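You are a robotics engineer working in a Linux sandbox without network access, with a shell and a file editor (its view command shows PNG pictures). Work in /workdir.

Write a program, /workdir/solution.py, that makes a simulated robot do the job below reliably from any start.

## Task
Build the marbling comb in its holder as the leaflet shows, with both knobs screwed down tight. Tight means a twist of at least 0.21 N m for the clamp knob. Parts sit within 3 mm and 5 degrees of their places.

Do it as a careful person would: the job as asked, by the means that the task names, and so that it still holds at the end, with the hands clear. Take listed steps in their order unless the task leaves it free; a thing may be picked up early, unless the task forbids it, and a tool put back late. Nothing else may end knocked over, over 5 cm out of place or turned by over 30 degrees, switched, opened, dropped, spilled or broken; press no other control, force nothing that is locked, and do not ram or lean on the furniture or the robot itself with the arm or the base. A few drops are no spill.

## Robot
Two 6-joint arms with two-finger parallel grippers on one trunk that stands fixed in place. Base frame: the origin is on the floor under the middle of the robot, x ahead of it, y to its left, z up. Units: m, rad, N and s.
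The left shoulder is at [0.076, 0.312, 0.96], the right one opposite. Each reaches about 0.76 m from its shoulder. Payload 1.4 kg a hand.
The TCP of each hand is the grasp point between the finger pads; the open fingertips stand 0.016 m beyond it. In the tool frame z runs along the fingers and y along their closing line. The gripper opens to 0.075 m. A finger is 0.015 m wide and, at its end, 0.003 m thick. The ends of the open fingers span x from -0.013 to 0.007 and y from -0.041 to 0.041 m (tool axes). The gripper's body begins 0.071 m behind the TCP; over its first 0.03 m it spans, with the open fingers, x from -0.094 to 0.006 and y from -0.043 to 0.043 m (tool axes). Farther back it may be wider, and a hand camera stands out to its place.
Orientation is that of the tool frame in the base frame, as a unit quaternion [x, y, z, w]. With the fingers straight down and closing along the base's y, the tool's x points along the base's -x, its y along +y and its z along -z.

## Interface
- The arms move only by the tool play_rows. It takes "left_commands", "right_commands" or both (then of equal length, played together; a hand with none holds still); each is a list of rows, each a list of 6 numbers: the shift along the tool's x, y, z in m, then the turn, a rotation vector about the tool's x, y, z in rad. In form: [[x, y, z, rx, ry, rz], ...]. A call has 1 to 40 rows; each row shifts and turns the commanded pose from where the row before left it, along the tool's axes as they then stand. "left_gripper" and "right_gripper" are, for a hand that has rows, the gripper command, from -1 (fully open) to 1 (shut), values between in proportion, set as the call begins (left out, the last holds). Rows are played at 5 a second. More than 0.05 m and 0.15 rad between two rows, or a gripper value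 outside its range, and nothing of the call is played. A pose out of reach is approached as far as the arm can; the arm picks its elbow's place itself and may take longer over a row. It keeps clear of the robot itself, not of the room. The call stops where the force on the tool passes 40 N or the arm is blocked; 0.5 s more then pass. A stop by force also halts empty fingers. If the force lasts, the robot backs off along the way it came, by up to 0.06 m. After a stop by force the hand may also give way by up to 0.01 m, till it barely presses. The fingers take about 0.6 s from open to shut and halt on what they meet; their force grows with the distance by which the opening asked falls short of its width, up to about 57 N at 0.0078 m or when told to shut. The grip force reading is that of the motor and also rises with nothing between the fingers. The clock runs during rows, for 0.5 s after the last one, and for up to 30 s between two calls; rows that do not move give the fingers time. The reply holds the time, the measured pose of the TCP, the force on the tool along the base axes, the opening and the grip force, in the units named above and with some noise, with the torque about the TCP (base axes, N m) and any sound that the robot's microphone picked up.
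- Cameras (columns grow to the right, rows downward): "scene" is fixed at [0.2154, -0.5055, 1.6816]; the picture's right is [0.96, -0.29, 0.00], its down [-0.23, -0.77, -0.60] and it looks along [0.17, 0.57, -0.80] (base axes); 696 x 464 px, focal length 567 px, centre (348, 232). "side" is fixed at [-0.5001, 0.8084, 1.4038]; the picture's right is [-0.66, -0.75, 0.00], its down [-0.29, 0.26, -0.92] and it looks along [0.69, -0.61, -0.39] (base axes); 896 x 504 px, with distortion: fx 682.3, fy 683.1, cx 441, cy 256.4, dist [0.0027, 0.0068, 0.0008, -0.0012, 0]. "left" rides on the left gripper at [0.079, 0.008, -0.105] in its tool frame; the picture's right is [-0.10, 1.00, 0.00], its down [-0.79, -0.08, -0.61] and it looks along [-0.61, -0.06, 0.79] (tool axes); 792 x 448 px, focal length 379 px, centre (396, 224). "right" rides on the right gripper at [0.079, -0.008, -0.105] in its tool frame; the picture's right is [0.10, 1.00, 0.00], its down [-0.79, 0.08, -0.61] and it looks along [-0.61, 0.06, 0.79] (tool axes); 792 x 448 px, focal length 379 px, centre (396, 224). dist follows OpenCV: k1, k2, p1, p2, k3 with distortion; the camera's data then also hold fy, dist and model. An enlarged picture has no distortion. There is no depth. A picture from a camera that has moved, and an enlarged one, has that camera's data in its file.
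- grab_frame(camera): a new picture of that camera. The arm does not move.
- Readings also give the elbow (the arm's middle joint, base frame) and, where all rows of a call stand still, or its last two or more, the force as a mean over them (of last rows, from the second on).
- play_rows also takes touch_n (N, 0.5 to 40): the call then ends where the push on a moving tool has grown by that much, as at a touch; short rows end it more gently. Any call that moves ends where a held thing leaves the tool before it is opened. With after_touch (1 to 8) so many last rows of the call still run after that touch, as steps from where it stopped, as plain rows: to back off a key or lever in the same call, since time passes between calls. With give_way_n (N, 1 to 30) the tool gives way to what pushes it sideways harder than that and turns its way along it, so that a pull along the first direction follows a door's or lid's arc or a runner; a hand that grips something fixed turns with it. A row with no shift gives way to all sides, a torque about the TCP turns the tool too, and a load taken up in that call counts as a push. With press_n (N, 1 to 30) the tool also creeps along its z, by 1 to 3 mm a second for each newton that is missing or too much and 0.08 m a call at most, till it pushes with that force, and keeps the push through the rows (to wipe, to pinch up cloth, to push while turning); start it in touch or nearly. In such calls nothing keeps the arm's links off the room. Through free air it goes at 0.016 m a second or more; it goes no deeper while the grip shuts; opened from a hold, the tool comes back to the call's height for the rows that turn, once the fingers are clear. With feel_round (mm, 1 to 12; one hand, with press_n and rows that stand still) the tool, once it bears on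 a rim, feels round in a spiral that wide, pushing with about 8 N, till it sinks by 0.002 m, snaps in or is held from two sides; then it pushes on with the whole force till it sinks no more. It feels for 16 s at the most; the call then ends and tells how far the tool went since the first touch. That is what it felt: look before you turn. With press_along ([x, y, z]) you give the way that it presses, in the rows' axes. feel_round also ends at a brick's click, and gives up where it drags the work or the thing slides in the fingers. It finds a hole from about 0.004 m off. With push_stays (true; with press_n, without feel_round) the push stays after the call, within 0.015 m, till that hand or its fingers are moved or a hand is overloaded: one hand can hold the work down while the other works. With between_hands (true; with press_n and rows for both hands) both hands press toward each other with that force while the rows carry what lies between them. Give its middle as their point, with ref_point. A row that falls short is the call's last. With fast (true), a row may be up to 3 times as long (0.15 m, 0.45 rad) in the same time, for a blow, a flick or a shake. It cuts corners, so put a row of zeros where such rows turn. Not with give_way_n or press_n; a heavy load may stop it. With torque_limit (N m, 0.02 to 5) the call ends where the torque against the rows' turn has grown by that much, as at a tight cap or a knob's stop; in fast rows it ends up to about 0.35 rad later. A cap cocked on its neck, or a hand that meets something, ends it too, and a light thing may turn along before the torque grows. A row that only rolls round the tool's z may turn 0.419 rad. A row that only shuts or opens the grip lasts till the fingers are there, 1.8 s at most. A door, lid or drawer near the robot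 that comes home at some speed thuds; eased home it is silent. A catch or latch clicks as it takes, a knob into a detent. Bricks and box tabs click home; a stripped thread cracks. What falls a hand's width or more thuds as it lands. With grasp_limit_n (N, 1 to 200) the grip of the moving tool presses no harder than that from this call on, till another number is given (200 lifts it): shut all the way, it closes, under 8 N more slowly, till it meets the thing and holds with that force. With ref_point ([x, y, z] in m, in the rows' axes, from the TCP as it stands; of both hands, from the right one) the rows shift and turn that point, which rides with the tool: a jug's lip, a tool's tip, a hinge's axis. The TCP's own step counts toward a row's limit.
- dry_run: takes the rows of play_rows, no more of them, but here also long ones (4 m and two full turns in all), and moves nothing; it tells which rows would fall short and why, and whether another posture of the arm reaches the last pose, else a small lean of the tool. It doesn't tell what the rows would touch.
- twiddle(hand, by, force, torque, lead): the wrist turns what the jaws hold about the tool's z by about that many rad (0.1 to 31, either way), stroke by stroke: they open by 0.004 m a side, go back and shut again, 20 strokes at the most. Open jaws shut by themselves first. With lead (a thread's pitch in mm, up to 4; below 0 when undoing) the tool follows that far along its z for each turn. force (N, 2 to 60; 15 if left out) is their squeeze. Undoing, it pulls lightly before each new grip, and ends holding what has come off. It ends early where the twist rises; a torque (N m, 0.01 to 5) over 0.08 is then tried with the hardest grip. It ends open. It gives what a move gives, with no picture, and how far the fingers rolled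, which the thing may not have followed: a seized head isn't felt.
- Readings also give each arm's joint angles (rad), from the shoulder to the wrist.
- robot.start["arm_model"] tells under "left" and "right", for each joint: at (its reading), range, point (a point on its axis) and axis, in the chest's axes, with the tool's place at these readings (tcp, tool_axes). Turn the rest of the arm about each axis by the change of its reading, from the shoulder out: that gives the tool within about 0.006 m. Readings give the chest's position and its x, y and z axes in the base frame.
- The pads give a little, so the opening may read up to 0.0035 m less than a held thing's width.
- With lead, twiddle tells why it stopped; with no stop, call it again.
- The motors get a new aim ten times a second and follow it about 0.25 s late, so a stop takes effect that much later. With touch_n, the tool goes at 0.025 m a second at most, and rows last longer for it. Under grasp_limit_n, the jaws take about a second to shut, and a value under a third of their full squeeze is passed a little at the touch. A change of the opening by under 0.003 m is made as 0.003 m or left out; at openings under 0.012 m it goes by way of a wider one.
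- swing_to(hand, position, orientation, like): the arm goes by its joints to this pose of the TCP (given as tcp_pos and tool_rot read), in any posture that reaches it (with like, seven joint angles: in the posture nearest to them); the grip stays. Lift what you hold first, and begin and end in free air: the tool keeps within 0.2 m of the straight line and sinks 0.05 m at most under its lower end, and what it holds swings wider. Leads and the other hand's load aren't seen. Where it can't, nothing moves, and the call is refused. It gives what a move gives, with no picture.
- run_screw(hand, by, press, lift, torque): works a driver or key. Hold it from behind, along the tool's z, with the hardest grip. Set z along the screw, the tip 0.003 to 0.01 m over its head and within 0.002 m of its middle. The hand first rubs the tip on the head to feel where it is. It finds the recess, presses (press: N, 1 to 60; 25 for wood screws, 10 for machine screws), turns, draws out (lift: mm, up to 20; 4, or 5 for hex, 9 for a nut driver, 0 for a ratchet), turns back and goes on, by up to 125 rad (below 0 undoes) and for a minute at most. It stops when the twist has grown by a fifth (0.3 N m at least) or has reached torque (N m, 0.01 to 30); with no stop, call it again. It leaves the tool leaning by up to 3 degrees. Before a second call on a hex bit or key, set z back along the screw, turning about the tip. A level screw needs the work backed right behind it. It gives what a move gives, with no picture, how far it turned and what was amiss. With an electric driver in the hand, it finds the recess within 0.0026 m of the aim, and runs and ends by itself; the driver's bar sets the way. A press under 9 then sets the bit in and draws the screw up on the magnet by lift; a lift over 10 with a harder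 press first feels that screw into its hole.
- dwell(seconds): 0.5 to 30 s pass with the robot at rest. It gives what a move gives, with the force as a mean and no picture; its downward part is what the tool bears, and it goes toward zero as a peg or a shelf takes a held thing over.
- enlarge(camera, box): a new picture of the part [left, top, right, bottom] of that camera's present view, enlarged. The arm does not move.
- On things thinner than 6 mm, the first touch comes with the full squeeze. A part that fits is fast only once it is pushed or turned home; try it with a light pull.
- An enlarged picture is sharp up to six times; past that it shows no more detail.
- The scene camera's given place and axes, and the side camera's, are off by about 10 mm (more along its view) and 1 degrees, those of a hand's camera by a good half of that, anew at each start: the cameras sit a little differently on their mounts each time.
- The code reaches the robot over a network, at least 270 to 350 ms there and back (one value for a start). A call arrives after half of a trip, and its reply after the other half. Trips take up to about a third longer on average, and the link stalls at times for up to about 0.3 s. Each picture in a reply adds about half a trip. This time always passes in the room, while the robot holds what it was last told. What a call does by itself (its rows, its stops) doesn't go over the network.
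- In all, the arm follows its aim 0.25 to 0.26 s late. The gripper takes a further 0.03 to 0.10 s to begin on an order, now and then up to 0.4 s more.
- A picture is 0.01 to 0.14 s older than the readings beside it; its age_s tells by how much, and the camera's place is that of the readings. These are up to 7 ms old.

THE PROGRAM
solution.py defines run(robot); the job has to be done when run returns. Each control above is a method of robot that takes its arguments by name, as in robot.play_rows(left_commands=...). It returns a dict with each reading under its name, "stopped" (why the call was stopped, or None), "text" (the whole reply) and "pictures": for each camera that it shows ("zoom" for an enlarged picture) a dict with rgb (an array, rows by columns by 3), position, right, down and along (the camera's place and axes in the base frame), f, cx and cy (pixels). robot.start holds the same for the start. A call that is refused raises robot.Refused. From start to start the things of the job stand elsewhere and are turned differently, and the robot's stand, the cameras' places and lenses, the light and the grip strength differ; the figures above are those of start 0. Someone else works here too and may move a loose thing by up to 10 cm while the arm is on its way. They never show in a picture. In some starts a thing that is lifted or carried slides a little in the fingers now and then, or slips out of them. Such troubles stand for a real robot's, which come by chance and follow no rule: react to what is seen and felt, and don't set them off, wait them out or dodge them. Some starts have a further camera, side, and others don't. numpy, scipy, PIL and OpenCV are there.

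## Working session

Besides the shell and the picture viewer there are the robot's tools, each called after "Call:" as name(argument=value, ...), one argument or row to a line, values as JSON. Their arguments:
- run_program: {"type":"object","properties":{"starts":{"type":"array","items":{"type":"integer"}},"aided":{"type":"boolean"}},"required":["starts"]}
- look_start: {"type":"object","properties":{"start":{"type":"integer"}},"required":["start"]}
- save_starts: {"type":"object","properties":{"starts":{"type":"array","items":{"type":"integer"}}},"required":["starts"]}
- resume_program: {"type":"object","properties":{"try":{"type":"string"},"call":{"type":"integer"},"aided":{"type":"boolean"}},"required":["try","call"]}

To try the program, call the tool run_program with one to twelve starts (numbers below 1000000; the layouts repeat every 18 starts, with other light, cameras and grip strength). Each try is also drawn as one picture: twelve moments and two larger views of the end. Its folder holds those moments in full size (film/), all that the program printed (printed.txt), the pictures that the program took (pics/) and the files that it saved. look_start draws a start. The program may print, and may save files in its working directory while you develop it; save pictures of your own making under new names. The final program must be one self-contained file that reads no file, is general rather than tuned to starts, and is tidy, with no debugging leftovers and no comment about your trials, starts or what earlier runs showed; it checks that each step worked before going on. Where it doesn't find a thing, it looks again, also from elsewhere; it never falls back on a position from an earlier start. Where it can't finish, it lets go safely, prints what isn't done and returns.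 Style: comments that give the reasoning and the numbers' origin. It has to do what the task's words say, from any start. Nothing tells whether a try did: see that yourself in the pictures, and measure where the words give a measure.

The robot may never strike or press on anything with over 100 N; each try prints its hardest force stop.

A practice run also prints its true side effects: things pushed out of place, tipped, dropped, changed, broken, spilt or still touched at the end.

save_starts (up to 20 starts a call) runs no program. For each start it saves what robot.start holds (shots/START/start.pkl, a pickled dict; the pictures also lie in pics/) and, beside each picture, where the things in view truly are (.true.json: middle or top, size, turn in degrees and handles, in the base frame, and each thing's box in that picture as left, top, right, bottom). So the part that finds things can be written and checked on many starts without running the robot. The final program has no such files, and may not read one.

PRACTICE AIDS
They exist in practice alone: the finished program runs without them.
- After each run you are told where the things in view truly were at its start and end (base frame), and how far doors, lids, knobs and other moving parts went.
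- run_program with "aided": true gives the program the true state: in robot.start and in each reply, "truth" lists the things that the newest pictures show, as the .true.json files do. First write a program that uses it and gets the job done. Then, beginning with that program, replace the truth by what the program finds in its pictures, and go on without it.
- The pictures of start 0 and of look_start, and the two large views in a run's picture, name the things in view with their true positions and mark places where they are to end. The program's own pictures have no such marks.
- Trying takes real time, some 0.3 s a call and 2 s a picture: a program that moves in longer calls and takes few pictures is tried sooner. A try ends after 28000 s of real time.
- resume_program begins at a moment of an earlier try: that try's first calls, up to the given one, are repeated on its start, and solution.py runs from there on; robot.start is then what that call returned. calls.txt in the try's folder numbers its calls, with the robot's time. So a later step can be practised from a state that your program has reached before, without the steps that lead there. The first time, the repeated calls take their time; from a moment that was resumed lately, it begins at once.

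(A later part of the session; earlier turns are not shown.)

```bash
cd /workdir; ls -R runs; cat runs/002_start9/calls.txt; head -c 1500 runs/002_start9/printed.txt
```

```text
runs:
002_start9

runs/002_start9:
calls.txt
film
film.png
pics
printed.txt
solution.py

runs/002_start9/film:
00_0s.png
01_0s.png
02_0s.png
03_0s.png
04_0s.png
05_0s.png
06_5s.png
07_5s.png
08_5s.png
09_5s.png
10_5s.png
11_5s.png

runs/002_start9/pics:
000_left.json
000_left.png
000_right.json
000_right.png
000_scene.json
000_scene.png
000_side.json
000_side.png
001_zoom.json
001_zoom.png
002_zoom.json
002_zoom.png
003_zoom.json
003_zoom.png
004_zoom.json
004_zoom.png
005_zoom.json
005_zoom.png
006_zoom.json
006_zoom.png
007_zoom.json
007_zoom.png
008_zoom.json
008_zoom.png
009_zoom.json
009_zoom.png
010_zoom.json
010_zoom.png
1 0.2 s enlarge
2 0.7 s enlarge
3 1.1 s enlarge
4 1.6 s enlarge
5 2.0 s enlarge
6 2.5 s enlarge
7 2.9 s enlarge
8 3.4 s enlarge
9 3.8 s enlarge
10 4.3 s enlarge
[{'name': 'thin pin', 'centre': [0.441, 0.342, 0.774], 'size': [0.012, 0.012, 0.061], 'yaw': 120.0, 'tilt': 2, 'foot_top_z': [0.744, 0.805]}, {'name': 'thick pin', 'centre': [0.461, 0.308, 0.774], 'size': [0.012, 0.012, 0.061], 'yaw': 120.0, 'tilt': 2, 'foot_top_z': [0.744, 0.805]}, {'name': 'thin pin', 'centre': [0.475, 0.362, 0.774], 'size': [0.012, 0.012, 0.061], 'yaw': 120.0, 'tilt': 2, 'foot_top_z': [0.744, 0.805]}, {'name': 'guide peg', 'centre': [0.748, 0.389, 0.746], 'size': [0.016, 0.016, 0.043], 'yaw': 40.0, 'tilt': 82, 'foot_top_z': [0.734, 0.759]}, {'name': 'thick pin', 'centre': [0.511, 0.384, 0.774], 'size': [0.012, 0.012, 0.061], 'yaw': 120.0, 'tilt': 2, 'foot_top_z': [0.744, 0.805]}, {'name': 'thin pin', 'centre': [0.53, 0.348, 0.774], 'size': [0.012, 0.012, 0.061], 'yaw': 120.0, 'tilt': 2, 'foot_top_z':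 [0.744, 0.805]}, {'name': 'thick pin', 'centre': [0.544, 0.403, 0.774], 'size': [0.012, 0.012, 0.061], 'yaw': 120.0, 'tilt': 2, 'foot_top_z': [0.744, 0.805]}, {'name': 'thin pin', 'centre': [0.565, 0.368, 0.774], 'size': [0.012, 0.012, 0.061], 'yaw': 120.0, 'tilt': 2, 'foot_top_z': [0.744, 0.805]}, {'name': 'thick pin', 'centre': [0.448, -0.148, 0.774], 'size': [0.012, 0.012, 0.061], 'yaw': 88.0, 'tilt': 2, 'foot_top_z': [0.744, 0.805]}, {'name': 'thin pin', 'centre': [0.448, -0.187, 0.774], 'size': [0.012, 0.012, 0.061], 'yaw': 88.0, 'tilt': 2, 'foot_top_z': [0.744, 0.805]}, {'name': 'guide peg', 'centre': [0.359, 0.03, 0.746], 'size': [0.016, 0.016, 0.043], 
```

View /workdir/runs/002_start9/film.png

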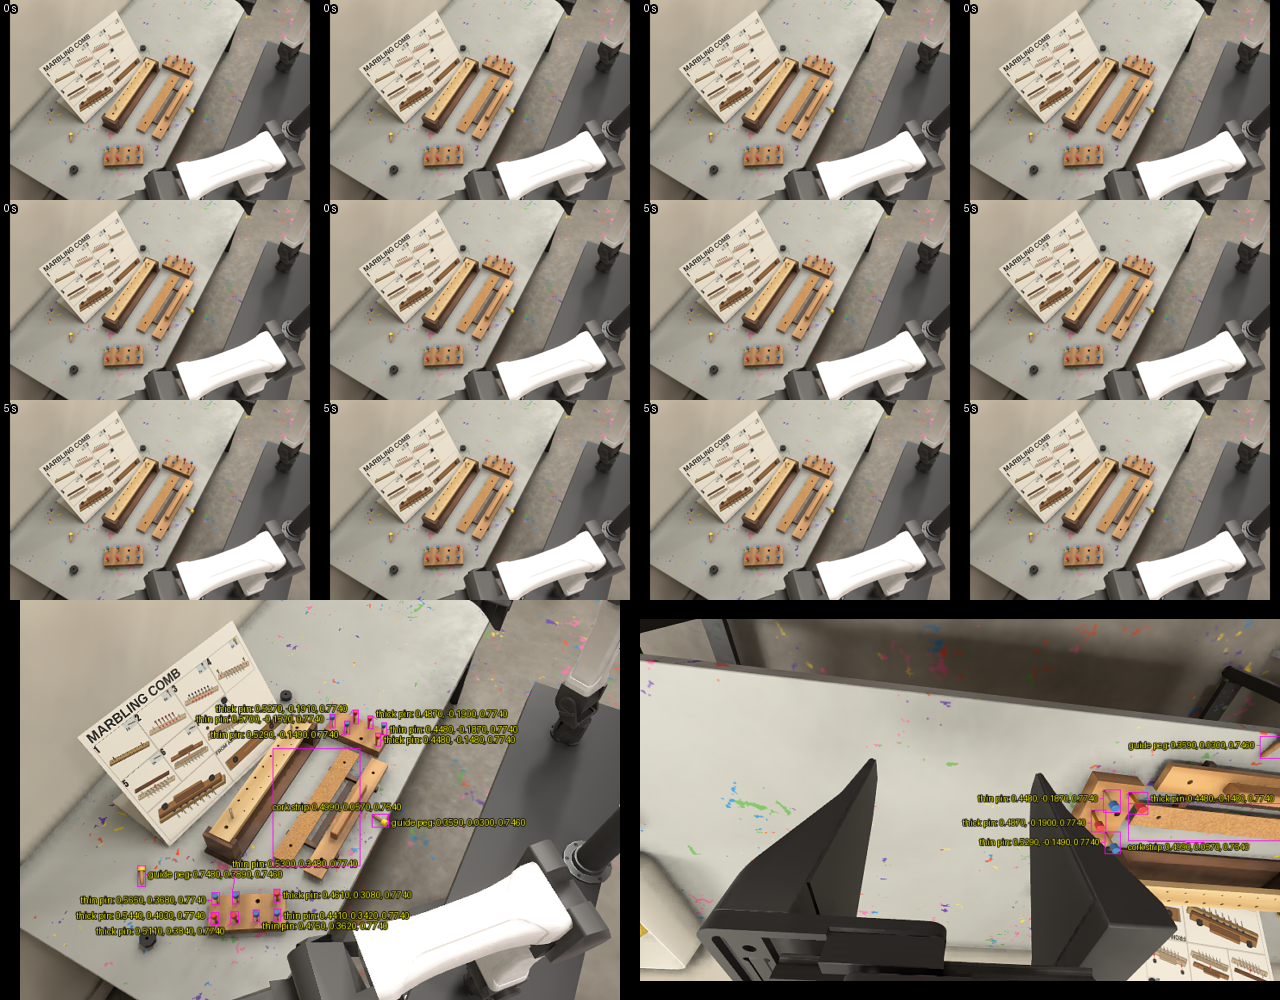

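```bash
cd /workdir; python3 -c "
from PIL import Image
ims=[Image.open(f'runs/002_start9/pics/{i:03d}_zoom.png').convert('RGB') for i in range(1,11)]
W=Image.new('RGB',(696*3,464*3))
for j in range(9):
    W.paste(ims[j+1],((j%3)*696,(j//3)*464))
W.save('v/a.png')
"
```

```text
(no output)
```

View /workdir/v/a.png

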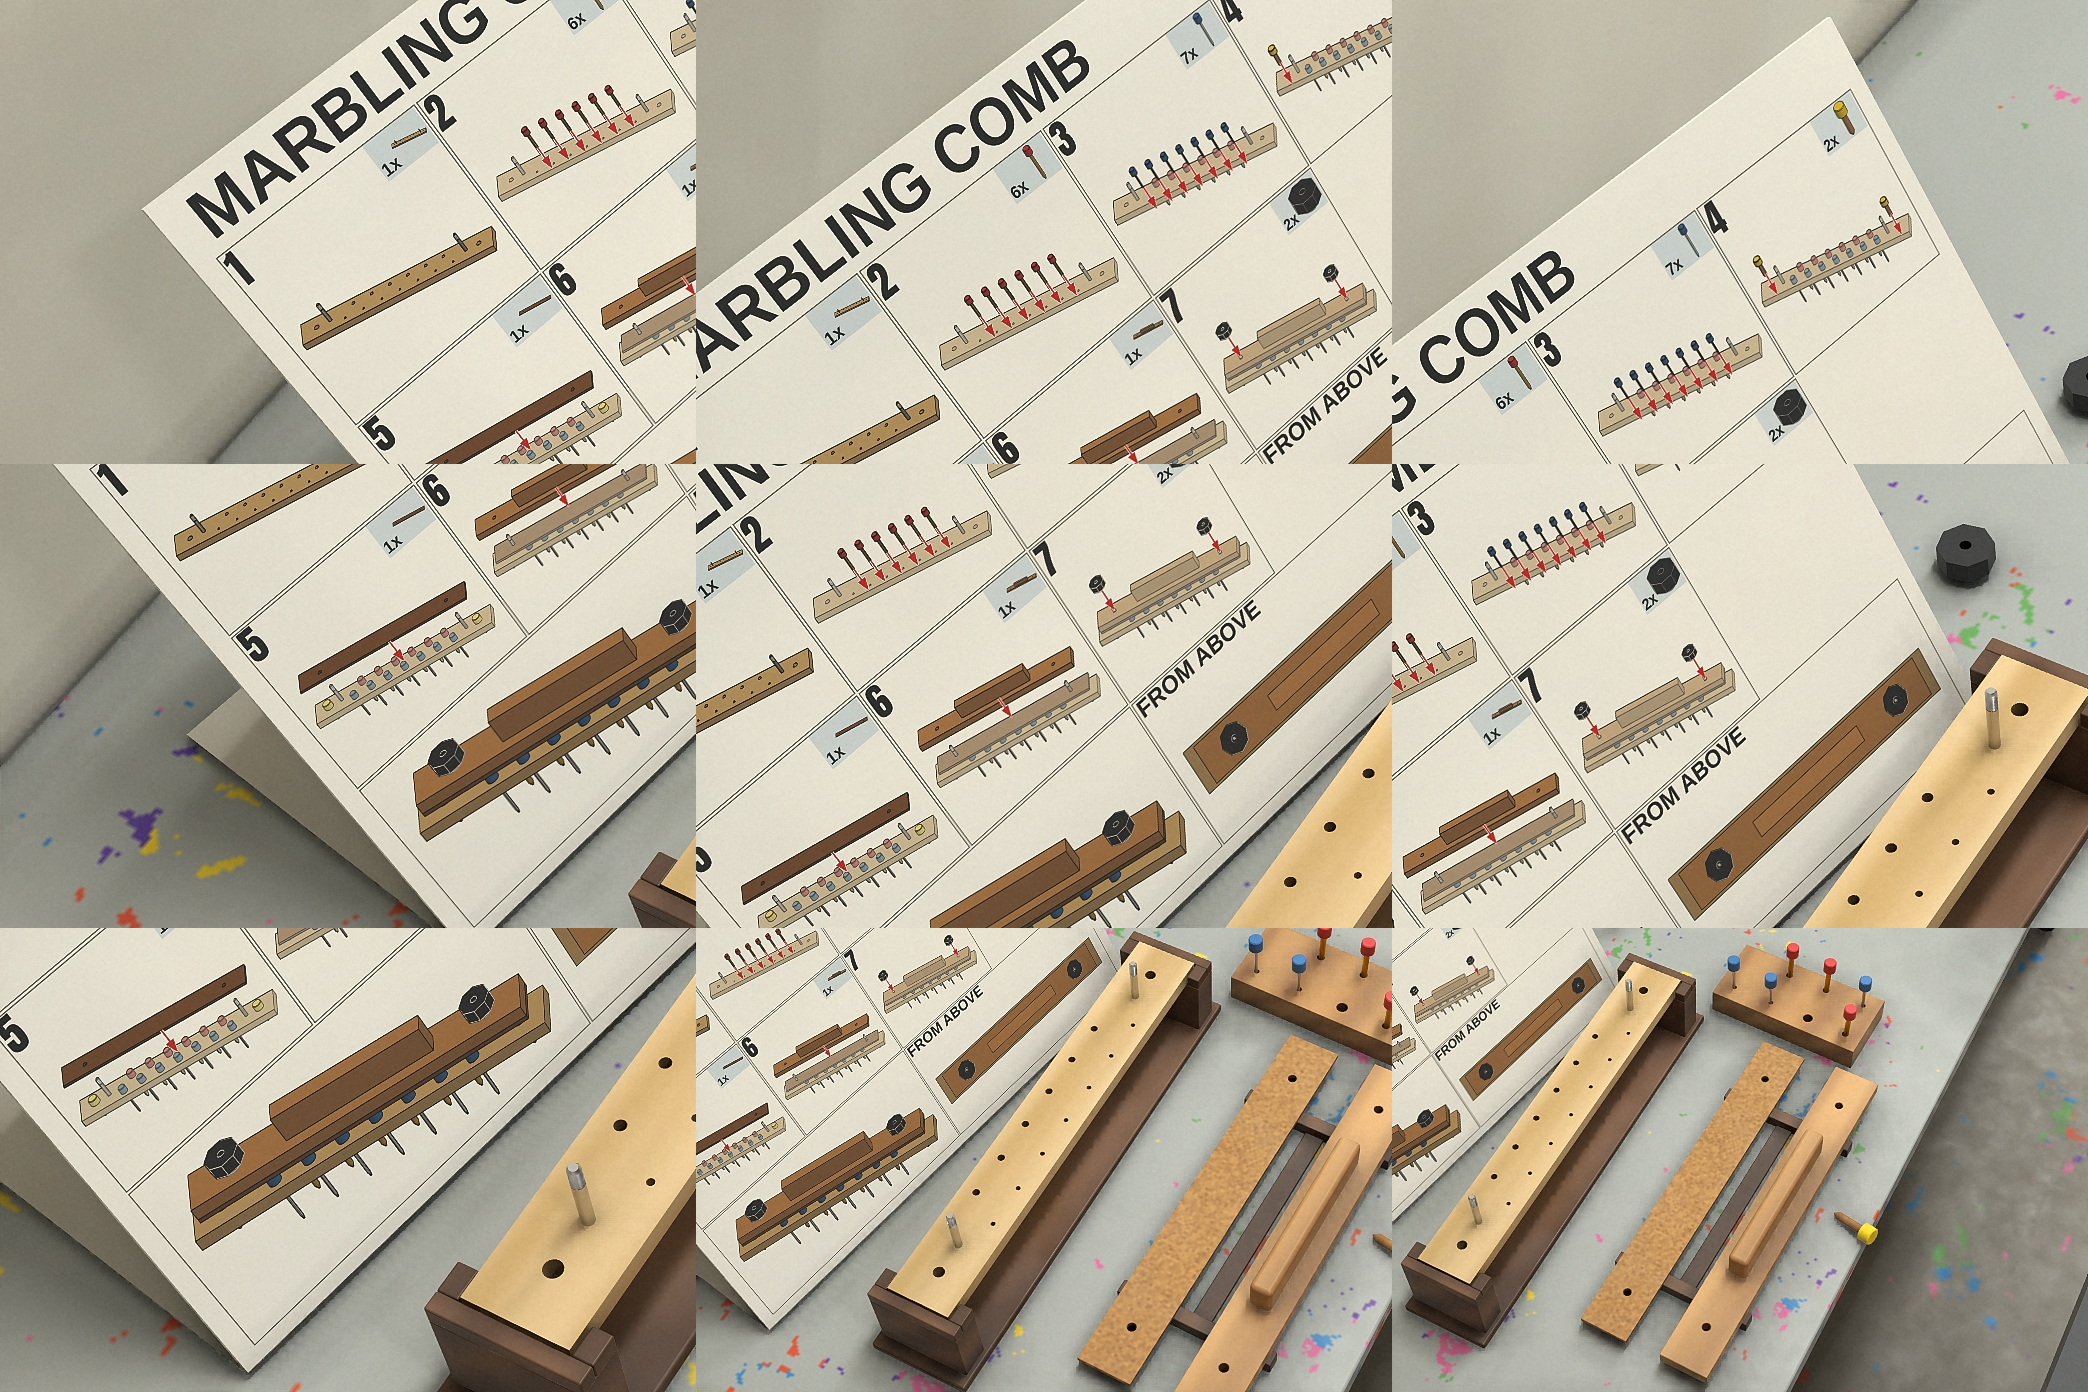

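```bash
cd /workdir
python3 -c "
import json,glob,pickle
import numpy as np
for i in range(18):
    T={}
    for f in glob.glob(f'shots/{i}/pics/*.true.json'):
        for t in json.load(open(f))['things']:
            T[(t['name'],tuple(t['centre']))]=t
    d=pickle.load(open(f'shots/{i}/start.pkl','rb'))
    print(i,'L',d['left_tcp_pos'],'R',d['right_tcp_pos'],'chest',d['chest position'],'cam',d['pictures']['scene']['position'],'side',d['pictures']['side']['position'])
    P=[t for t in T.values() if 'pin' in t['name']]
    for s in (1,-1):
        c=np.array([t['centre'] for t in P if t['centre'][1]*s>0.03]); print('   block',s,len(c),c.mean(0).round(3),[t['yaw'] for t in P if t['centre'][1]*s>0.03][0],end='')
    print()
    for t in T.values():
        if 'pin' not in t['name']: print('   ',t['name'],t['centre'],t['yaw'],t['tilt'],end='')
    print()
"
```

```text
0 L [0.2449, 0.4808, 1.0164] R [0.275, -0.4427, 1.0159] chest [0.0001, -0.0, 0.9599] cam [ 0.2154 -0.5055  1.6816] side [-0.5001  0.8084  1.4038]
   block 1 7 [0.426 0.327 0.774] 105.0   block -1 6 [ 0.535 -0.243  0.774] 96.0
    guide peg [0.594, 0.235, 0.751] 132.0 99    guide peg [0.37, -0.21, 0.746] -20.0 82    cork strip [0.464, -0.007, 0.754] -98.0 0
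1 L [0.2342, 0.4887, 1.0157] R [0.2827, -0.4312, 1.0125] chest [0.0001, -0.0001, 0.9599] cam [0.3593 0.8054 1.5086] side [ 0.01   -1.1745  1.1607]
   block 1 7 [0.539 0.327 0.774] 85.0   block -1 6 [ 0.482 -0.228  0.774] 79.0
    guide peg [0.477, 0.409, 0.746] 66.0 82    guide peg [0.373, 0.009, 0.746] 62.0 82    cork strip [0.526, 0.084, 0.754] -93.0 0
2 L [0.2709, 0.4452, 1.0144] R [0.2489, -0.4772, 1.0142] chest [-0.0001, 0.0, 0.9601] cam [ 0.681  -0.7542  1.5179] side [ 0.1824 -0.0724  1.8557]
   block 1 7 [0.533 0.255 0.774] 67.0   block -1 6 [ 0.542 -0.327  0.774] 100.0
    guide peg [0.503, -0.067, 0.746] 113.0 82    guide peg [0.714, -0.304, 0.746] -160.0 82    cork strip [0.438, -0.031, 0.754] -85.0 0
3 L [0.2346, 0.4893, 1.0161] R [0.2825, -0.4314, 1.0143] chest [-0.0001, 0.0, 0.96] cam [ 0.1036 -0.4425  1.6924] side [0.3245 0.9049 1.2964]
   block 1 7 [0.469 0.348 0.774] 91.0   block -1 6 [ 0.492 -0.22   0.774] 93.0
    guide peg [0.56, 0.07, 0.746] -96.0 82    guide peg [0.446, -0.292, 0.746] -109.0 82    cork strip [0.483, 0.071, 0.754] -87.0 0
4 L [0.2674, 0.4513, 1.0138] R [0.2536, -0.4738, 1.016] chest [-0.0, 0.0002, 0.9599] cam [ 0.6216 -1.1239  1.5548] side [-0.3303  0.8751  1.4657]
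   block 1 7 [0.565 0.256 0.774] 96.0   block -1 6 [ 0.46  -0.329  0.774] 97.0
    guide peg [0.335, 0.051, 0.746] 38.0 82    guide peg [0.353, -0.226, 0.746] 105.0 82    cork strip [0.485, -0.042, 0.754] -91.0 0
5 L [0.2572, 0.4628, 1.0161] R [0.2636, -0.4608, 1.0157] chest [0.0, 0.0001, 0.96] cam [0.8084 0.6229 1.4919] side [ 0.1008 -0.1455  1.8199]
   block 1 7 [0.434 0.246 0.774] 52.0   block -1 6 [ 0.425 -0.253  0.774] 89.0
    guide peg [0.512, 0.092, 0.746] -116.0 82    guide peg [0.607, -0.255, 0.746] -50.0 82    cork strip [0.437, -0.013, 0.754] -90.0 0
6 L [0.2614, 0.0797, 1.0163] R [0.2607, -0.465, 1.0174] chest [-0.0002, 0.0, 0.9601] cam [0.2932 0.5718 1.5806] side [ 0.3061 -0.9102  1.1617]
   block 1 7 [0.498 0.257 0.774] 90.0   block -1 6 [ 0.488 -0.295  0.774] 90.0
    guide peg [0.555, -0.065, 0.746] 122.0 82    guide peg [0.677, -0.329, 0.746] 32.0 82    cork strip [0.508, -0.02, 0.754] -90.0 0
7 L [0.2463, 0.478, 1.0161] R [0.2733, -0.444, 1.0148] chest [-0.0001, 0.0, 0.96] cam [0.8186 0.9292 1.7422] side [ 0.1377 -0.1327  1.831 ]
   block 1 7 [0.408 0.271 0.774] 94.0   block -1 6 [ 0.485 -0.223  0.774] 77.0
    guide peg [0.563, 0.323, 0.746] -158.0 82    guide peg [0.305, 0.035, 0.746] 137.0 82    cork strip [0.461, 0.017, 0.754] -95.0 0
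8 L [0.2196, 0.5061, 1.0165] R [0.2677, -0.0538, 1.0166] chest [-0.0001, -0.0002, 0.96] cam [ 0.3266 -0.5995  1.4903] side [-0.1431 -1.3806  1.3479]
   block 1 7 [0.467 0.368 0.774] 95.0   block -1 6 [ 0.426 -0.184  0.774] 108.0
    guide peg [0.577, 0.456, 0.746] -91.0 82    guide peg [0.652, -0.064, 0.746] 117.0 82    cork strip [0.473, 0.06, 0.754] -84.0 0
9 L [0.2279, 0.4998, 1.0171] R [0.2872, -0.4211, 1.0151] chest [0.0001, -0.0001, 0.9601] cam [0.2156 0.5802 1.7137] side [ 0.5004 -0.8475  1.3271]
   block 1 7 [0.504 0.359 0.774] 120.0   block -1 6 [ 0.501 -0.169  0.774] 88.0
    guide peg [0.748, 0.389, 0.746] 40.0 82    guide peg [0.359, 0.03, 0.746] -106.0 82    cork strip [0.499, 0.057, 0.754] -91.0 0
10 L [0.2799, 0.4351, 1.0157] R [0.2388, -0.4865, 1.0159] chest [-0.0, -0.0002, 0.96] cam [ 0.2088 -0.5421  1.7138] side [0.549  0.913  1.2027]
   block 1 7 [0.515 0.192 0.774] 93.0   block -1 6 [ 0.548 -0.368  0.774] 75.0
    guide peg [0.527, 0.3, 0.746] 144.0 82    guide peg [0.58, -0.281, 0.746] 92.0 82    cork strip [0.578, -0.033, 0.754] -90.0 0
11 L [0.2782, 0.437, 1.0154] R [0.24, -0.4846, 1.0168] chest [0.0001, 0.0, 0.96] cam [ 0.2959 -0.7371  1.5575] side [ 0.0366 -1.6537  1.201 ]
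   block 1 7 [0.468 0.191 0.774] 67.0   block -1 6 [ 0.505 -0.326  0.774] 99.0
    guide peg [0.305, 0.142, 0.746] 47.0 81    guide peg [0.629, -0.381, 0.746] -54.0 82    cork strip [0.464, -0.066, 0.754] -97.0 0
12 L [0.2763, 0.4405, 1.0155] R [0.2435, -0.4822, 1.0164] chest [0.0002, 0.0, 0.9599] cam [0.4196 0.7967 1.4717] side [ 0.4308 -0.9365  1.2229]
   block 1 7 [0.552 0.229 0.774] 99.0   block -1 6 [ 0.503 -0.338  0.774] 94.0
    guide peg [0.544, 0.312, 0.746] 51.0 82    guide peg [0.421, -0.118, 0.746] 2.0 82    cork strip [0.563, -0.112, 0.754] -93.0 0
13 L [0.2775, 0.4355, 1.0149] R [0.3002, -0.1478, 1.0165] chest [-0.0001, 0.0001, 0.9599] cam [ 0.3592 -0.7731  1.4985] side [-0.0877  0.7259  1.1601]
   block 1 7 [0.498 0.177 0.774] 78.0   block -1 6 [ 0.516 -0.335  0.774] 72.0
    guide peg [0.697, 0.24, 0.746] -93.0 82    guide peg [0.38, -0.39, 0.746] -172.0 82    cork strip [0.521, -0.081, 0.754] -96.0 0
14 L [0.2745, 0.4386, 1.0147] R [0.2997, -0.1491, 1.0167] chest [-0.0002, -0.0, 0.96] cam [0.5109 0.7128 1.5643] side [-0.0952 -0.6606  1.1941]
   block 1 7 [0.498 0.207 0.774] 90.0   block -1 6 [ 0.489 -0.345  0.774] 90.0
    guide peg [0.612, 0.162, 0.746] -151.0 82    guide peg [0.712, -0.12, 0.746] -32.0 82    cork strip [0.508, -0.07, 0.754] -90.0 0
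15 L [0.2681, 0.4554, 1.015] R [0.2517, -0.4676, 1.0139] chest [-0.0002, -0.0, 0.9599] cam [0.7233 0.7206 1.4633] side [ 0.2185 -0.2465  1.8275]
   block 1 7 [0.515 0.224 0.774] 90.0   block -1 6 [ 0.528 -0.314  0.774] 98.0
    guide peg [0.368, 0.074, 0.746] 157.0 82    guide peg [0.391, -0.245, 0.746] -14.0 82    cork strip [0.505, 0.001, 0.754] -91.0 0
16 L [0.2551, 0.4707, 1.015] R [0.267, -0.4528, 1.0143] chest [-0.0, 0.0, 0.96] cam [ 0.3233 -0.6092  1.6597] side [-0.0104  0.8199  1.087 ]
   block 1 7 [0.555 0.275 0.774] 97.0   block -1 6 [ 0.53  -0.268  0.774] 120.0
    guide peg [0.373, 0.242, 0.746] -155.0 82    guide peg [0.561, -0.122, 0.746] 170.0 82    cork strip [0.508, 0.03, 0.754] -90.0 0
17 L [0.256, 0.4698, 1.0159] R [0.2604, -0.0853, 1.0162] chest [-0.0001, -0.0, 0.96] cam [ 0.2112 -0.7405  1.5567] side [ 0.0723 -1.5819  1.5474]
   block 1 7 [0.528 0.311 0.774] 93.0   block -1 6 [ 0.46  -0.272  0.774] 116.0
    guide peg [0.399, 0.237, 0.746] -31.0 82    guide peg [0.594, -0.261, 0.746] 95.0 82    cork strip [0.508, -0.02, 0.754] -90.0 0
```

```bash
cd /workdir; cat > solution.py <<'EOF'
import numpy as np, time, pickle
from scipy.spatial.transform import Rotation as Rot
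np.set_printoptions(precision=4, suppress=True, linewidth=150)
def run(robot):
    st=robot.start
    h='right'
    def show(tag,r):
        print(tag, 't',r['clock'],'p',np.array(r[h+'_tcp_pos']),'q',r[h+'_tool_rot'],'F',r[h+'_ft_force'],'stop',r['stopped'],list(r.get('pictures',{})), 'wall %.1f'%(time.time()-t0))
    t0=time.time()
    show('start',st)
    r=robot.play_rows(right_commands=[[0]*6]); show('zero',r); print(r['text']); print(r.keys())
    r=robot.play_rows(right_commands=[[0]*6]); show('zero',r)
    r=robot.dry_run(right_commands=[[-0.3,0.35,0.12,0,0,0]]); print(r)
    r=robot.play_rows(right_commands=[[-0.03,0.035,0.012,0,0,0]]*10); show('go',r)
    r=robot.play_rows(right_commands=[[0]*6]); show('zero',r)
    r=robot.grab_frame(camera='right'); print(r['text'], r.keys(), time.time()-t0)
    for ax in range(3):
        for s in (1,-1):
            for i in range(8):
                row=[0]*6; row[ax]=0.001*s
                r=robot.play_rows(right_commands=[row]); show(f'ax{ax} {s}',r)
    r=robot.dwell(seconds=1); print(r['text'])
    r=robot.swing_to(hand='right',position=[0.5,-0.1,0.9],orientation=[0,1,0,0]); print(r['text'])
EOF
```

```text
(no output)
```

Call:
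run_program(
  starts=[0],
)

```text
start 0: the program crashed; ended at 60 s after 56 calls; force stops 0; side effects: none; picture: runs/003_start0/film.png
truly, at the start (base frame, m): thin pin middle [0.361, 0.327, 0.774], turned 105.0 degrees; thick pin middle [0.371, 0.288, 0.774], turned 105.0 degrees; thin pin middle [0.399, 0.337, 0.774], turned 105.0 degrees; guide peg middle [0.594, 0.235, 0.751], turned 132.0 degrees; thick pin middle [0.439, 0.348, 0.774], turned 105.0 degrees; thin pin middle [0.448, 0.309, 0.774], turned 105.0 degrees; thick pin middle [0.477, 0.358, 0.774], turned 105.0 degrees; thin pin middle [0.487, 0.319, 0.774], turned 105.0 degrees; thick pin middle [0.479, -0.228, 0.774], turned 96.0 degrees; thin pin middle [0.484, -0.267, 0.774], turned 96.0 degrees; guide peg middle [0.37, -0.21, 0.746], turned -20.0 degrees; thick pin middle [0.523, -0.265, 0.774], turned 96.0 degrees; thin pin middle [0.559, -0.219, 0.774], turned 96.0 degrees; thick pin middle [0.563, -0.261, 0.774], turned 96.0 degrees; thin pin middle [0.6, -0.217, 0.774], turned 96.0 degrees; cork strip middle [0.464, -0.007, 0.754], turned -98.0 degrees
truly, at the end (base frame, m): thin pin middle [0.361, 0.327, 0.774], turned 105.0 degrees; thick pin middle [0.371, 0.288, 0.774], turned 105.0 degrees; thin pin middle [0.399, 0.337, 0.774], turned 105.0 degrees; guide peg middle [0.594, 0.235, 0.751], turned 132.0 degrees; thick pin middle [0.439, 0.348, 0.774], turned 105.0 degrees; thin pin middle [0.448, 0.309, 0.774], turned 105.0 degrees; thick pin middle [0.477, 0.358, 0.774], turned 105.0 degrees; thin pin middle [0.487, 0.319, 0.774], turned 105.0 degrees; thick pin middle [0.479, -0.228, 0.774], turned 96.0 degrees; thin pin middle [0.484, -0.267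, 0.774], turned 96.0 degrees; guide peg middle [0.37, -0.21, 0.746], turned -20.0 degrees; thick pin middle [0.523, -0.265, 0.774], turned 96.0 degrees; thin pin middle [0.559, -0.219, 0.774], turned 96.0 degrees; thick pin middle [0.563, -0.261, 0.774], turned 96.0 degrees; thin pin middle [0.6, -0.217, 0.774], turned 96.0 degrees; cork strip middle [0.464, -0.007, 0.754], turned -98.0 degrees
, -1.7] stop None [] wall 93.1
ax2 1 t 49.5 p [ 0.5189 -0.1897  0.9168] q [0.0, 0.997, 0.016, 0.077] F [-1.4, 0.0, -1.3] stop None [] wall 94.8
ax2 -1 t 50.5 p [ 0.5212 -0.1889  0.9189] q [0.0, 0.996, 0.016, 0.082] F [-3.5, -1.1, -2.3] stop None [] wall 97.4
ax2 -1 t 51.5 p [ 0.5236 -0.1879  0.9202] q [-0.002, 0.996, 0.018, 0.087] F [-3.7, -1.1, -2.4] stop None [] wall 99.2
ax2 -1 t 52.6 p [ 0.525  -0.1886  0.921 ] q [-0.001, 0.996, 0.018, 0.09] F [-6.0, -0.8, -2.6] stop None [] wall 101.1
ax2 -1 t 53.6 p [ 0.5245 -0.1882  0.9215] q [-0.002, 0.996, 0.018, 0.089] F [0.1, -0.2, -1.6] stop None [] wall 103.1
ax2 -1 t 54.6 p [ 0.5277 -0.1881  0.9236] q [-0.001, 0.995, 0.02, 0.096] F [-4.4, -1.3, -2.1] stop None [] wall 105.2
ax2 -1 t 55.7 p [ 0.5269 -0.1877  0.9232] q [-0.001, 0.995, 0.019, 0.094] F [-1.0, -0.6, -1.0] stop None [] wall 107.5
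ax2 -1 t 56.8 p [ 0.5287 -0.1873  0.9256] q [-0.001, 0.995, 0.021, 0.099] F [-3.6, -0.7, -3.0] stop None [] wall 109.4
ax2 -1 t 57.9 p [ 0.5352 -0.1859  0.9273] q [-0.002, 0.994, 0.023, 0.11] F [-0.4, -0.2, -2.0] stop None [] wall 111.3
clock: 59.8
left_tcp_pos: [0.2449, 0.4808, 1.0164]
left_tool_rot: [-0.002, 1.0, 0.005, 0.0]
left_ft_force: [0.0, -0.1, 0.3]
left_mean force: [-0.09, 0.02, -0.03]
left_torque: [0.0, 0.03, 0.0]
left_opening: 0.0749
left_grip_force: 0.0
left_joint angles: [-0.665, 0.077, 0.0, 1.6, 1.457, 1.58, -0.661]
left_elbow: [0.092, 0.3251, 1.2231]
right_tcp_pos: [0.5338, -0.1863, 0.9254]
right_tool_rot: [-0.002, 0.994, 0.022, 0.106]
right_ft_force: [0.0, -0.3, -1.7]
right_mean force: [-0.05, -0.07, -1.75]
right_torque: [0.14, -0.62, 0.01]
right_opening: 0.0749
right_grip_force: 0.0
right_joint angles: [0.216, 0.918, 0.0, 0.696, 1.309, 1.573, 0.215]
right_elbow: [0.2841, -0.2498, 1.1199]
chest position: [0.0001, -0.0, 0.9599]
chest axes: [[1.0, 0.0, 0.0], [0.0, 1.0, 0.0], [0.0, 0.0, 1.0]]
Traceback (most recent call last):
  File "solution.py", line 23, in run
    r=robot.swing_to(hand='right',position=[0.5,-0.1,0.9],orientation=[0,1,0,0]); print(r['text'])
Refused: it found no way there; nothing moved
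```

```bash
cd /workdir; cut -c1-600 runs/003_start0/printed.txt | head -110; ls runs/003_start0/pics
```

```text
start t 0.0 p [ 0.275  -0.4427  1.0159] q [-0.002, 1.0, -0.004, 0.0] F [-0.8, -0.1, 0.4] stop None ['scene', 'right', 'left', 'side'] wall 0.0
zero t 0.9 p [ 0.2748 -0.4429  1.0158] q [-0.001, 1.0, -0.004, 0.0] F [0.4, 0.8, -0.3] stop None [] wall 1.7
clock: 0.9
left_tcp_pos: [0.2451, 0.4808, 1.0164]
left_tool_rot: [-0.002, 1.0, 0.005, 0.0]
left_ft_force: [-0.5, -0.1, -0.1]
left_mean force: [0.07, 0.2, 0.21]
left_torque: [-0.01, 0.02, -0.03]
left_opening: 0.0749
left_grip_force: 0.0
left_joint angles: [-0.663, 0.077, 0.0, 1.6, 1.457, 1.58, -0.66]
left_elbow: [0.092, 0.3251, 1.2231]
right_tcp_pos: [0.2748, -0.4429, 1.0158]
right_tool_rot: [-0.001, 1.0, -0.004, 0.0]
right_ft_force: [0.4, 0.8, -0.3]
right_mean force: [-0.02, -0.17, 0.05]
right_torque: [-0.01, 0.01, -0.01]
right_opening: 0.0749
right_grip_force: 0.0
right_joint angles: [-0.499, 0.093, 0.0, 1.585, 1.459, 1.578, -0.503]
right_elbow: [0.0991, -0.3212, 1.223]
right joints allow a turn about the tool's z of: [2.793, -1.571]
chest position: [0.0001, -0.0, 0.9599]
chest axes: [[1.0, 0.0, 0.0], [0.0, 1.0, 0.0], [0.0, 0.0, 1.0]]
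dict_keys(['stopped', 'text', 'clock', 'left_tcp_pos', 'left_tool_rot', 'left_ft_force', 'left_mean force', 'left_torque', 'left_opening', 'left_grip_force', 'left_joint angles', 'left_elbow', 'right_tcp_pos', 'right_tool_rot', 'right_ft_force', 'right_mean force', 'right_torque', 'right_opening', 'right_grip_force', 'right_joint angles', 'right_elbow', "right joints allow a turn about the tool's z of", 'chest position', 'chest axes', 'pictures'])
zero t 2.0 p [ 0.2748 -0.4429  1.0158] q [-0.001, 1.0, -0.004, 0.0] F [0.2, -0.2, -0.3] stop None [] wall 3.6
{'stopped': None, 'text': 'right hand would fall short: row 1 (row 1: joint 4 at its end (1 is at the shoulder); short by 0.142 m and 0.0 rad; no clear posture reaches the last pose from here; it does with the tool turned by [0.367, -0.367, 0.0] rad about the base axes)', 'right hand would fall short': 'row 1 (row 1: joint 4 at its end (1 is at the shoulder); short by 0.142 m and 0.0 rad; no clear posture reaches the last pose from here; it does with the tool turned by [0.367, -0.367, 0.0] rad about the base axes)', 'pictures': {}}
go t 4.9 p [ 0.5295 -0.186   0.9289] q [-0.003, 0.995, 0.022, 0.101] F [-5.0, -0.5, -4.0] stop None [] wall 9.3
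zero t 6.1 p [ 0.5365 -0.1848  0.9267] q [-0.003, 0.993, 0.024, 0.112] F [-6.0, -1.8, -2.5] stop None [] wall 11.7
taken dict_keys(['stopped', 'text', 'taken', 'pictures']) 13.571279764175415
ax0 1 t 7.7 p [ 0.5346 -0.1848  0.9257] q [-0.003, 0.994, 0.023, 0.108] F [2.8, 0.1, -2.3] stop None [] wall 15.6
ax0 1 t 8.8 p [ 0.53   -0.1861  0.9248] q [-0.003, 0.995, 0.021, 0.1] F [0.9, 0.0, -2.4] stop None [] wall 17.3
ax0 1 t 9.9 p [ 0.5237 -0.1871  0.9248] q [-0.003, 0.996, 0.019, 0.091] F [1.0, -0.7, -1.9] stop None [] wall 19.0
ax0 1 t 10.9 p [ 0.5199 -0.1881  0.9258] q [-0.003, 0.996, 0.018, 0.086] F [2.3, -0.8, -0.5] stop None [] wall 20.7
ax0 1 t 12.0 p [ 0.5173 -0.1885  0.9255] q [-0.003, 0.996, 0.017, 0.083] F [0.6, 0.0, -0.1] stop None [] wall 22.6
ax0 1 t 13.1 p [ 0.5132 -0.1887  0.9249] q [-0.003, 0.997, 0.016, 0.076] F [0.9, -0.1, -0.2] stop None [] wall 24.7
ax0 1 t 14.1 p [ 0.5132 -0.1895  0.9256] q [-0.003, 0.997, 0.016, 0.077] F [0.2, -0.5, -1.0] stop None [] wall 27.0
ax0 1 t 15.1 p [ 0.5099 -0.1896  0.9261] q [-0.003, 0.997, 0.015, 0.072] F [1.5, 0.2, -0.5] stop None [] wall 28.9
ax0 -1 t 16.1 p [ 0.5098 -0.1894  0.9258] q [-0.003, 0.997, 0.015, 0.072] F [0.1, 0.2, -1.2] stop None [] wall 30.5
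ax0 -1 t 17.2 p [ 0.5122 -0.1891  0.9272] q [-0.003, 0.997, 0.017, 0.077] F [-3.9, -0.7, -2.3] stop None [] wall 32.1
ax0 -1 t 18.4 p [ 0.5143 -0.1888  0.9262] q [-0.002, 0.997, 0.016, 0.079] F [-4.3, -2.1, -2.4] stop None [] wall 34.5
ax0 -1 t 19.4 p [ 0.5194 -0.1874  0.9269] q [-0.003, 0.996, 0.018, 0.087] F [-3.9, -1.6, -2.3] stop None [] wall 36.7
ax0 -1 t 20.5 p [ 0.5232 -0.1874  0.927 ] q [-0.003, 0.995, 0.02, 0.093] F [-4.2, -0.7, -2.8] stop None [] wall 38.5
ax0 -1 t 21.5 p [ 0.5257 -0.1869  0.9267] q [-0.002, 0.995, 0.02, 0.096] F [-3.2, -0.9, -2.5] stop None [] wall 40.3
ax0 -1 t 22.6 p [ 0.5302 -0.186   0.9272] q [-0.002, 0.994, 0.022, 0.103] F [-2.6, -0.8, -1.8] stop None [] wall 42.2
ax0 -1 t 23.6 p [ 0.5311 -0.1859  0.9267] q [-0.002, 0.994, 0.022, 0.105] F [-4.1, -0.8, -3.4] stop None [] wall 44.5
ax1 1 t 24.7 p [ 0.535  -0.1842  0.9278] q [-0.003, 0.994, 0.023, 0.111] F [0.5, -0.4, -2.3] stop None [] wall 46.8
ax1 1 t 25.8 p [ 0.5342 -0.1837  0.9269] q [-0.003, 0.994, 0.023, 0.109] F [-1.9, -0.6, -2.4] stop None [] wall 49.0
ax1 1 t 26.9 p [ 0.5352 -0.183   0.9261] q [-0.003, 0.994, 0.023, 0.111] F [-6.4, -1.8, -3.0] stop None [] wall 51.2
ax1 1 t 28.0 p [ 0.535  -0.181   0.9269] q [-0.003, 0.993, 0.024, 0.112] F [0.5, 0.4, -0.9] stop None [] wall 53.9
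ax1 1 t 29.1 p [ 0.5349 -0.1803  0.9263] q [-0.003, 0.994, 0.024, 0.11] F [-4.0, -0.1, -2.2] stop None [] wall 56.6
ax1 1 t 30.2 p [ 0.5368 -0.179   0.9262] q [-0.003, 0.993, 0.025, 0.114] F [-4.6, -1.1, -3.8] stop None [] wall 58.6
ax1 1 t 31.5 p [ 0.5364 -0.1778  0.926 ] q [-0.003, 0.993, 0.025, 0.113] F [1.5, 0.8, -2.1] stop None [] wall 60.8
ax1 1 t 32.5 p [ 0.536  -0.1774  0.9252] q [-0.003, 0.993, 0.025, 0.111] F [-3.1, -1.3, -2.9] stop None [] wall 62.6
ax1 -1 t 33.6 p [ 0.5359 -0.1782  0.9253] q [-0.002, 0.993, 0.025, 0.112] F [-0.8, -0.8, -2.7] stop None [] wall 64.9
ax1 -1 t 34.6 p [ 0.5354 -0.1793  0.9246] q [-0.001, 0.994, 0.025, 0.11] F [-0.2, -0.7, -2.0] stop None [] wall 67.2
ax1 -1 t 35.7 p [ 0.5354 -0.1793  0.9246] q [-0.001, 0.994, 0.025, 0.11] F [0.1, -0.4, -1.4] stop None [] wall 69.1
ax1 -1 t 36.7 p [ 0.535  -0.1806  0.9247] q [-0.001, 0.994, 0.024, 0.109] F [0.3, 0.0, -2.3] stop None [] wall 70.9
ax1 -1 t 37.7 p [ 0.5346 -0.1811  0.925 ] q [0.0, 0.994, 0.024, 0.109] F [0.3, -1.0, -2.8] stop None [] wall 72.7
ax1 -1 t 38.9 p [ 0.5349 -0.1828  0.925 ] q [-0.001, 0.994, 0.023, 0.109] F [-1.2, -0.3, -1.9] stop None [] wall 74.6
ax1 -1 t 39.9 p [ 0.5334 -0.1849  0.9256] q [-0.001, 0.994, 0.022, 0.106] F [2.0, 0.8, -1.6] stop None [] wall 77.0
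ax1 -1 t 40.9 p [ 0.5295 -0.1855  0.9239] q [0.0, 0.995, 0.021, 0.099] F [1.0, -0.5, -1.8] stop None [] wall 78.6
ax2 1 t 42.0 p [ 0.5302 -0.1861  0.9245] q [-0.001, 0.995, 0.022, 0.101] F [-2.7, -0.4, -2.8] stop None [] wall 80.4
ax2 1 t 43.1 p [ 0.5294 -0.1862  0.9238] q [0.0, 0.995, 0.021, 0.098] F [-0.3, -0.7, -2.4] stop None [] wall 82.3
ax2 1 t 44.1 p [ 0.5294 -0.1868  0.9229] q [-0.001, 0.995, 0.021, 0.098] F [-3.6, 0.6, -2.4] stop None [] wall 84.1
ax2 1 t 45.2 p [ 0.5294 -0.1868  0.9231] q [-0.001, 0.995, 0.021, 0.098] F [-2.2, -0.6, -2.5] stop None [] wall 87.0
ax2 1 t 46.2 p [ 0.5258 -0.1877  0.9201] q [-0.001, 0.996, 0.019, 0.09] F [-4.6, -0.7, -2.1] stop None [] wall 89.3
ax2 1 t 47.3 p [ 0.5246 -0.1876  0.9191] q [-0.001, 0.996, 0.018, 0.087] F [2.1, 0.5, -2.2] stop None [] wall 91.2
ax2 1 t 48.5 p [ 0.5229 -0.1887  0.9187] q [-0.001, 0.996, 0.017, 0.085] F [0.3, 0.2, -1.7] stop None [] wall 93.1
ax2 1 t 49.5 p [ 0.5189 -0.1897  0.9168] q [0.0, 0.997, 0.016, 0.077] F [-1.4, 0.0, -1.3] stop None [] wall 94.8
ax2 -1 t 50.5 p [ 0.5212 -0.1889  0.9189] q [0.0, 0.996, 0.016, 0.082] F [-3.5, -1.1, -2.3] stop None [] wall 97.4
ax2 -1 t 51.5 p [ 0.5236 -0.1879  0.9202] q [-0.002, 0.996, 0.018, 0.087] F [-3.7, -1.1, -2.4] stop None [] wall 99.2
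ax2 -1 t 52.6 p [ 0.525  -0.1886  0.921 ] q [-0.001, 0.996, 0.018, 0.09] F [-6.0, -0.8, -2.6] stop None [] wall 101.1
ax2 -1 t 53.6 p [ 0.5245 -0.1882  0.9215] q [-0.002, 0.996, 0.018, 0.089] F [0.1, -0.2, -1.6] stop None [] wall 103.1
ax2 -1 t 54.6 p [ 0.5277 -0.1881  0.9236] q [-0.001, 0.995, 0.02, 0.096] F [-4.4, -1.3, -2.1] stop None [] wall 105.2
ax2 -1 t 55.7 p [ 0.5269 -0.1877  0.9232] q [-0.001, 0.995, 0.019, 0.094] F [-1.0, -0.6, -1.0] stop None [] wall 107.5
ax2 -1 t 56.8 p [ 0.5287 -0.1873  0.9256] q [-0.001, 0.995, 0.021, 0.099] F [-3.6, -0.7, -3.0] stop None [] wall 109.4
ax2 -1 t 57.9 p [ 0.5352 -0.1859  0.9273] q [-0.002, 0.994, 0.023, 0.11] F [-0.4, -0.2, -2.0] stop None [] wall 111.3
clock: 59.8
left_tcp_pos: [0.2449, 0.4808, 1.0164]
left_tool_rot: [-0.002, 1.0, 0.005, 0.0]
left_ft_force: [0.0, -0.1, 0.3]
left_mean force: [-0.09, 0.02, -0.03]
left_torque: [0.0, 0.03, 0.0]
left_opening: 0.0749
left_grip_force: 0.0
left_joint angles: [-0.665, 0.077, 0.0, 1.6, 1.457, 1.58, -0.661]
left_elbow: [0.092, 0.3251, 1.2231]
right_tcp_pos: [0.5338, -0.1863, 0.9254]
right_tool_rot: [-0.002, 0.994, 0.022, 0.106]
right_ft_force: [0.0, -0.3, -1.7]
right_mean force: [-0.05, -0.07, -1.75]
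right_torque: [0.14, -0.62, 0.01]
right_opening: 0.0749
right_grip_force: 0.0
right_joint angles: [0.216, 0.918, 0.0, 0.696, 1.309, 1.573, 0.215]
right_elbow: [0.2841, -0.2498, 1.1199]
chest position: [0.0001, -0.0, 0.9599]
chest axes: [[1.0, 0.0, 0.0], [0.0, 1.0, 0.0], [0.0, 0.0, 1.0]]
Traceback (most recent call last):
  File "solution.py", line 23, in run
    r=robot.swing_to(hand='right',position=[0.5,-0.1,0.9],orientation=[0,1,0,0]); print(r['text'])
000_left.json
000_left.png
000_right.json
000_right.png
000_scene.json
000_scene.png
000_side.json
000_side.png
007_right.json
007_right.png
```

```bash
cd /workdir; mkdir -p dev; cat > dev/kin0.py <<'EOF'
import numpy as np, pickle
from scipy.spatial.transform import Rotation as Rot
np.set_printoptions(precision=4, suppress=True, linewidth=170)
def zero_model(m):
    at=np.array(m['at']); P=np.array(m['point']); A=np.array(m['axis'])
    tcp=np.array(m['tcp']); R=np.array(m['tool_axes']).T
    q0=np.array([0,0,0,np.pi/2,np.pi/2,np.pi/2,0])
    P=P.copy();A=A.copy()
    for i in [0,1,3,4,5,6]:
        a=A[i]/np.linalg.norm(A[i])
        r=Rot.from_rotvec(a*(q0[i]-at[i])).as_matrix()
        P[i+1:]=(P[i+1:]-P[i])@r.T+P[i]; A[i+1:]=A[i+1:]@r.T
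        tcp=r@(tcp-P[i])+P[i]; R=r@R
    return P,A,tcp,R
for s in (0,6,13):
    d=pickle.load(open(f'shots/{s}/start.pkl','rb'))
    for h in ('left','right'):
        P,A,t,R=zero_model(d['arm_model'][h])
        print(s,h);print(np.c_[P,A]);print(t,R.ravel())
EOF
python3 dev/kin0.py | head -60
```

```text
0 left
[[ 0.06    0.3    -0.0409  0.      0.     -1.    ]
 [ 0.08    0.3     0.     -0.0001  1.      0.    ]
 [ 0.08    0.3     0.      0.      0.      0.    ]
 [ 0.08    0.3     0.264  -0.0001  1.     -0.    ]
 [ 0.325   0.3     0.324  -0.0001  1.     -0.    ]
 [ 0.3645  0.3     0.2499  1.      0.0001 -0.0001]
 [ 0.325   0.3001  0.2147  0.0001  0.0001  1.    ]]
[0.281  0.3    0.0837] [-1.     -0.0001 -0.0001 -0.0001  1.     -0.0001  0.0001 -0.0001 -1.    ]
0 right
[[ 0.06   -0.3    -0.0409  0.      0.      1.    ]
 [ 0.08   -0.3     0.      0.      1.      0.    ]
 [ 0.08   -0.3     0.      0.      0.      0.    ]
 [ 0.08   -0.2999  0.264   0.      1.     -0.    ]
 [ 0.3251 -0.3     0.324   0.      1.     -0.    ]
 [ 0.3645 -0.3     0.25   -1.      0.      0.0001]
 [ 0.325  -0.3     0.2147 -0.0001  0.     -1.    ]]
[ 0.281  -0.3     0.0837] [-1.      0.0001 -0.0001  0.0001  1.      0.      0.0001  0.     -1.    ]
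6 left
[[ 0.06    0.3    -0.0409  0.      0.     -1.    ]
 [ 0.08    0.3     0.      0.      1.      0.    ]
 [ 0.08    0.3     0.      0.      0.      0.    ]
 [ 0.08    0.3     0.264   0.      1.      0.    ]
 [ 0.325   0.3     0.3241  0.      1.      0.    ]
 [ 0.3645  0.2999  0.25    1.     -0.      0.0001]
 [ 0.325   0.3     0.2148 -0.0001  0.      1.    ]]
[0.2811 0.3    0.0837] [-1.      0.0001  0.0001  0.0001  1.     -0.     -0.0001 -0.     -1.    ]
6 right
[[ 0.06   -0.3    -0.0409  0.      0.      1.    ]
 [ 0.08   -0.3    -0.     -0.      1.      0.    ]
 [ 0.08   -0.3    -0.      0.      0.      0.    ]
 [ 0.08   -0.3     0.264  -0.      1.      0.    ]
 [ 0.325  -0.3     0.3241 -0.      1.      0.    ]
 [ 0.3644 -0.3     0.25   -1.     -0.     -0.0001]
 [ 0.325  -0.3     0.2148  0.0001  0.     -1.    ]]
[ 0.2811 -0.2999  0.0838] [-1.     -0.      0.0001 -0.      1.0001  0.     -0.0001  0.     -1.    ]
13 left
[[ 0.06    0.3    -0.0409  0.      0.     -1.    ]
 [ 0.08    0.3    -0.     -0.0001  1.      0.    ]
 [ 0.08    0.3    -0.      0.      0.      0.    ]
 [ 0.08    0.2999  0.264  -0.0001  1.     -0.    ]
 [ 0.3249  0.3     0.324  -0.0001  1.      0.    ]
 [ 0.3645  0.3001  0.2501  1.      0.0001  0.0002]
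 [ 0.325   0.3001  0.2147 -0.0002 -0.0001  1.    ]]
[0.281  0.3    0.0838] [-1.     -0.0002  0.0002 -0.0002  1.      0.0001 -0.0002  0.0001 -1.    ]
13 right
[[ 0.06   -0.3    -0.0409  0.      0.      1.    ]
 [ 0.08   -0.3     0.     -0.0001  1.      0.    ]
 [ 0.08   -0.3     0.      0.      0.      0.    ]
 [ 0.08   -0.2999  0.264  -0.0001  1.     -0.    ]
 [ 0.325  -0.2999  0.324  -0.0001  1.      0.    ]
 [ 0.3645 -0.3     0.25   -1.     -0.0001  0.0001]
 [ 0.325  -0.3     0.2147 -0.0001  0.0001 -1.    ]]
[ 0.281  -0.3     0.0837] [-1.     -0.0001 -0.0001 -0.0001  1.      0.0001  0.0001  0.0001 -1.    ]
```

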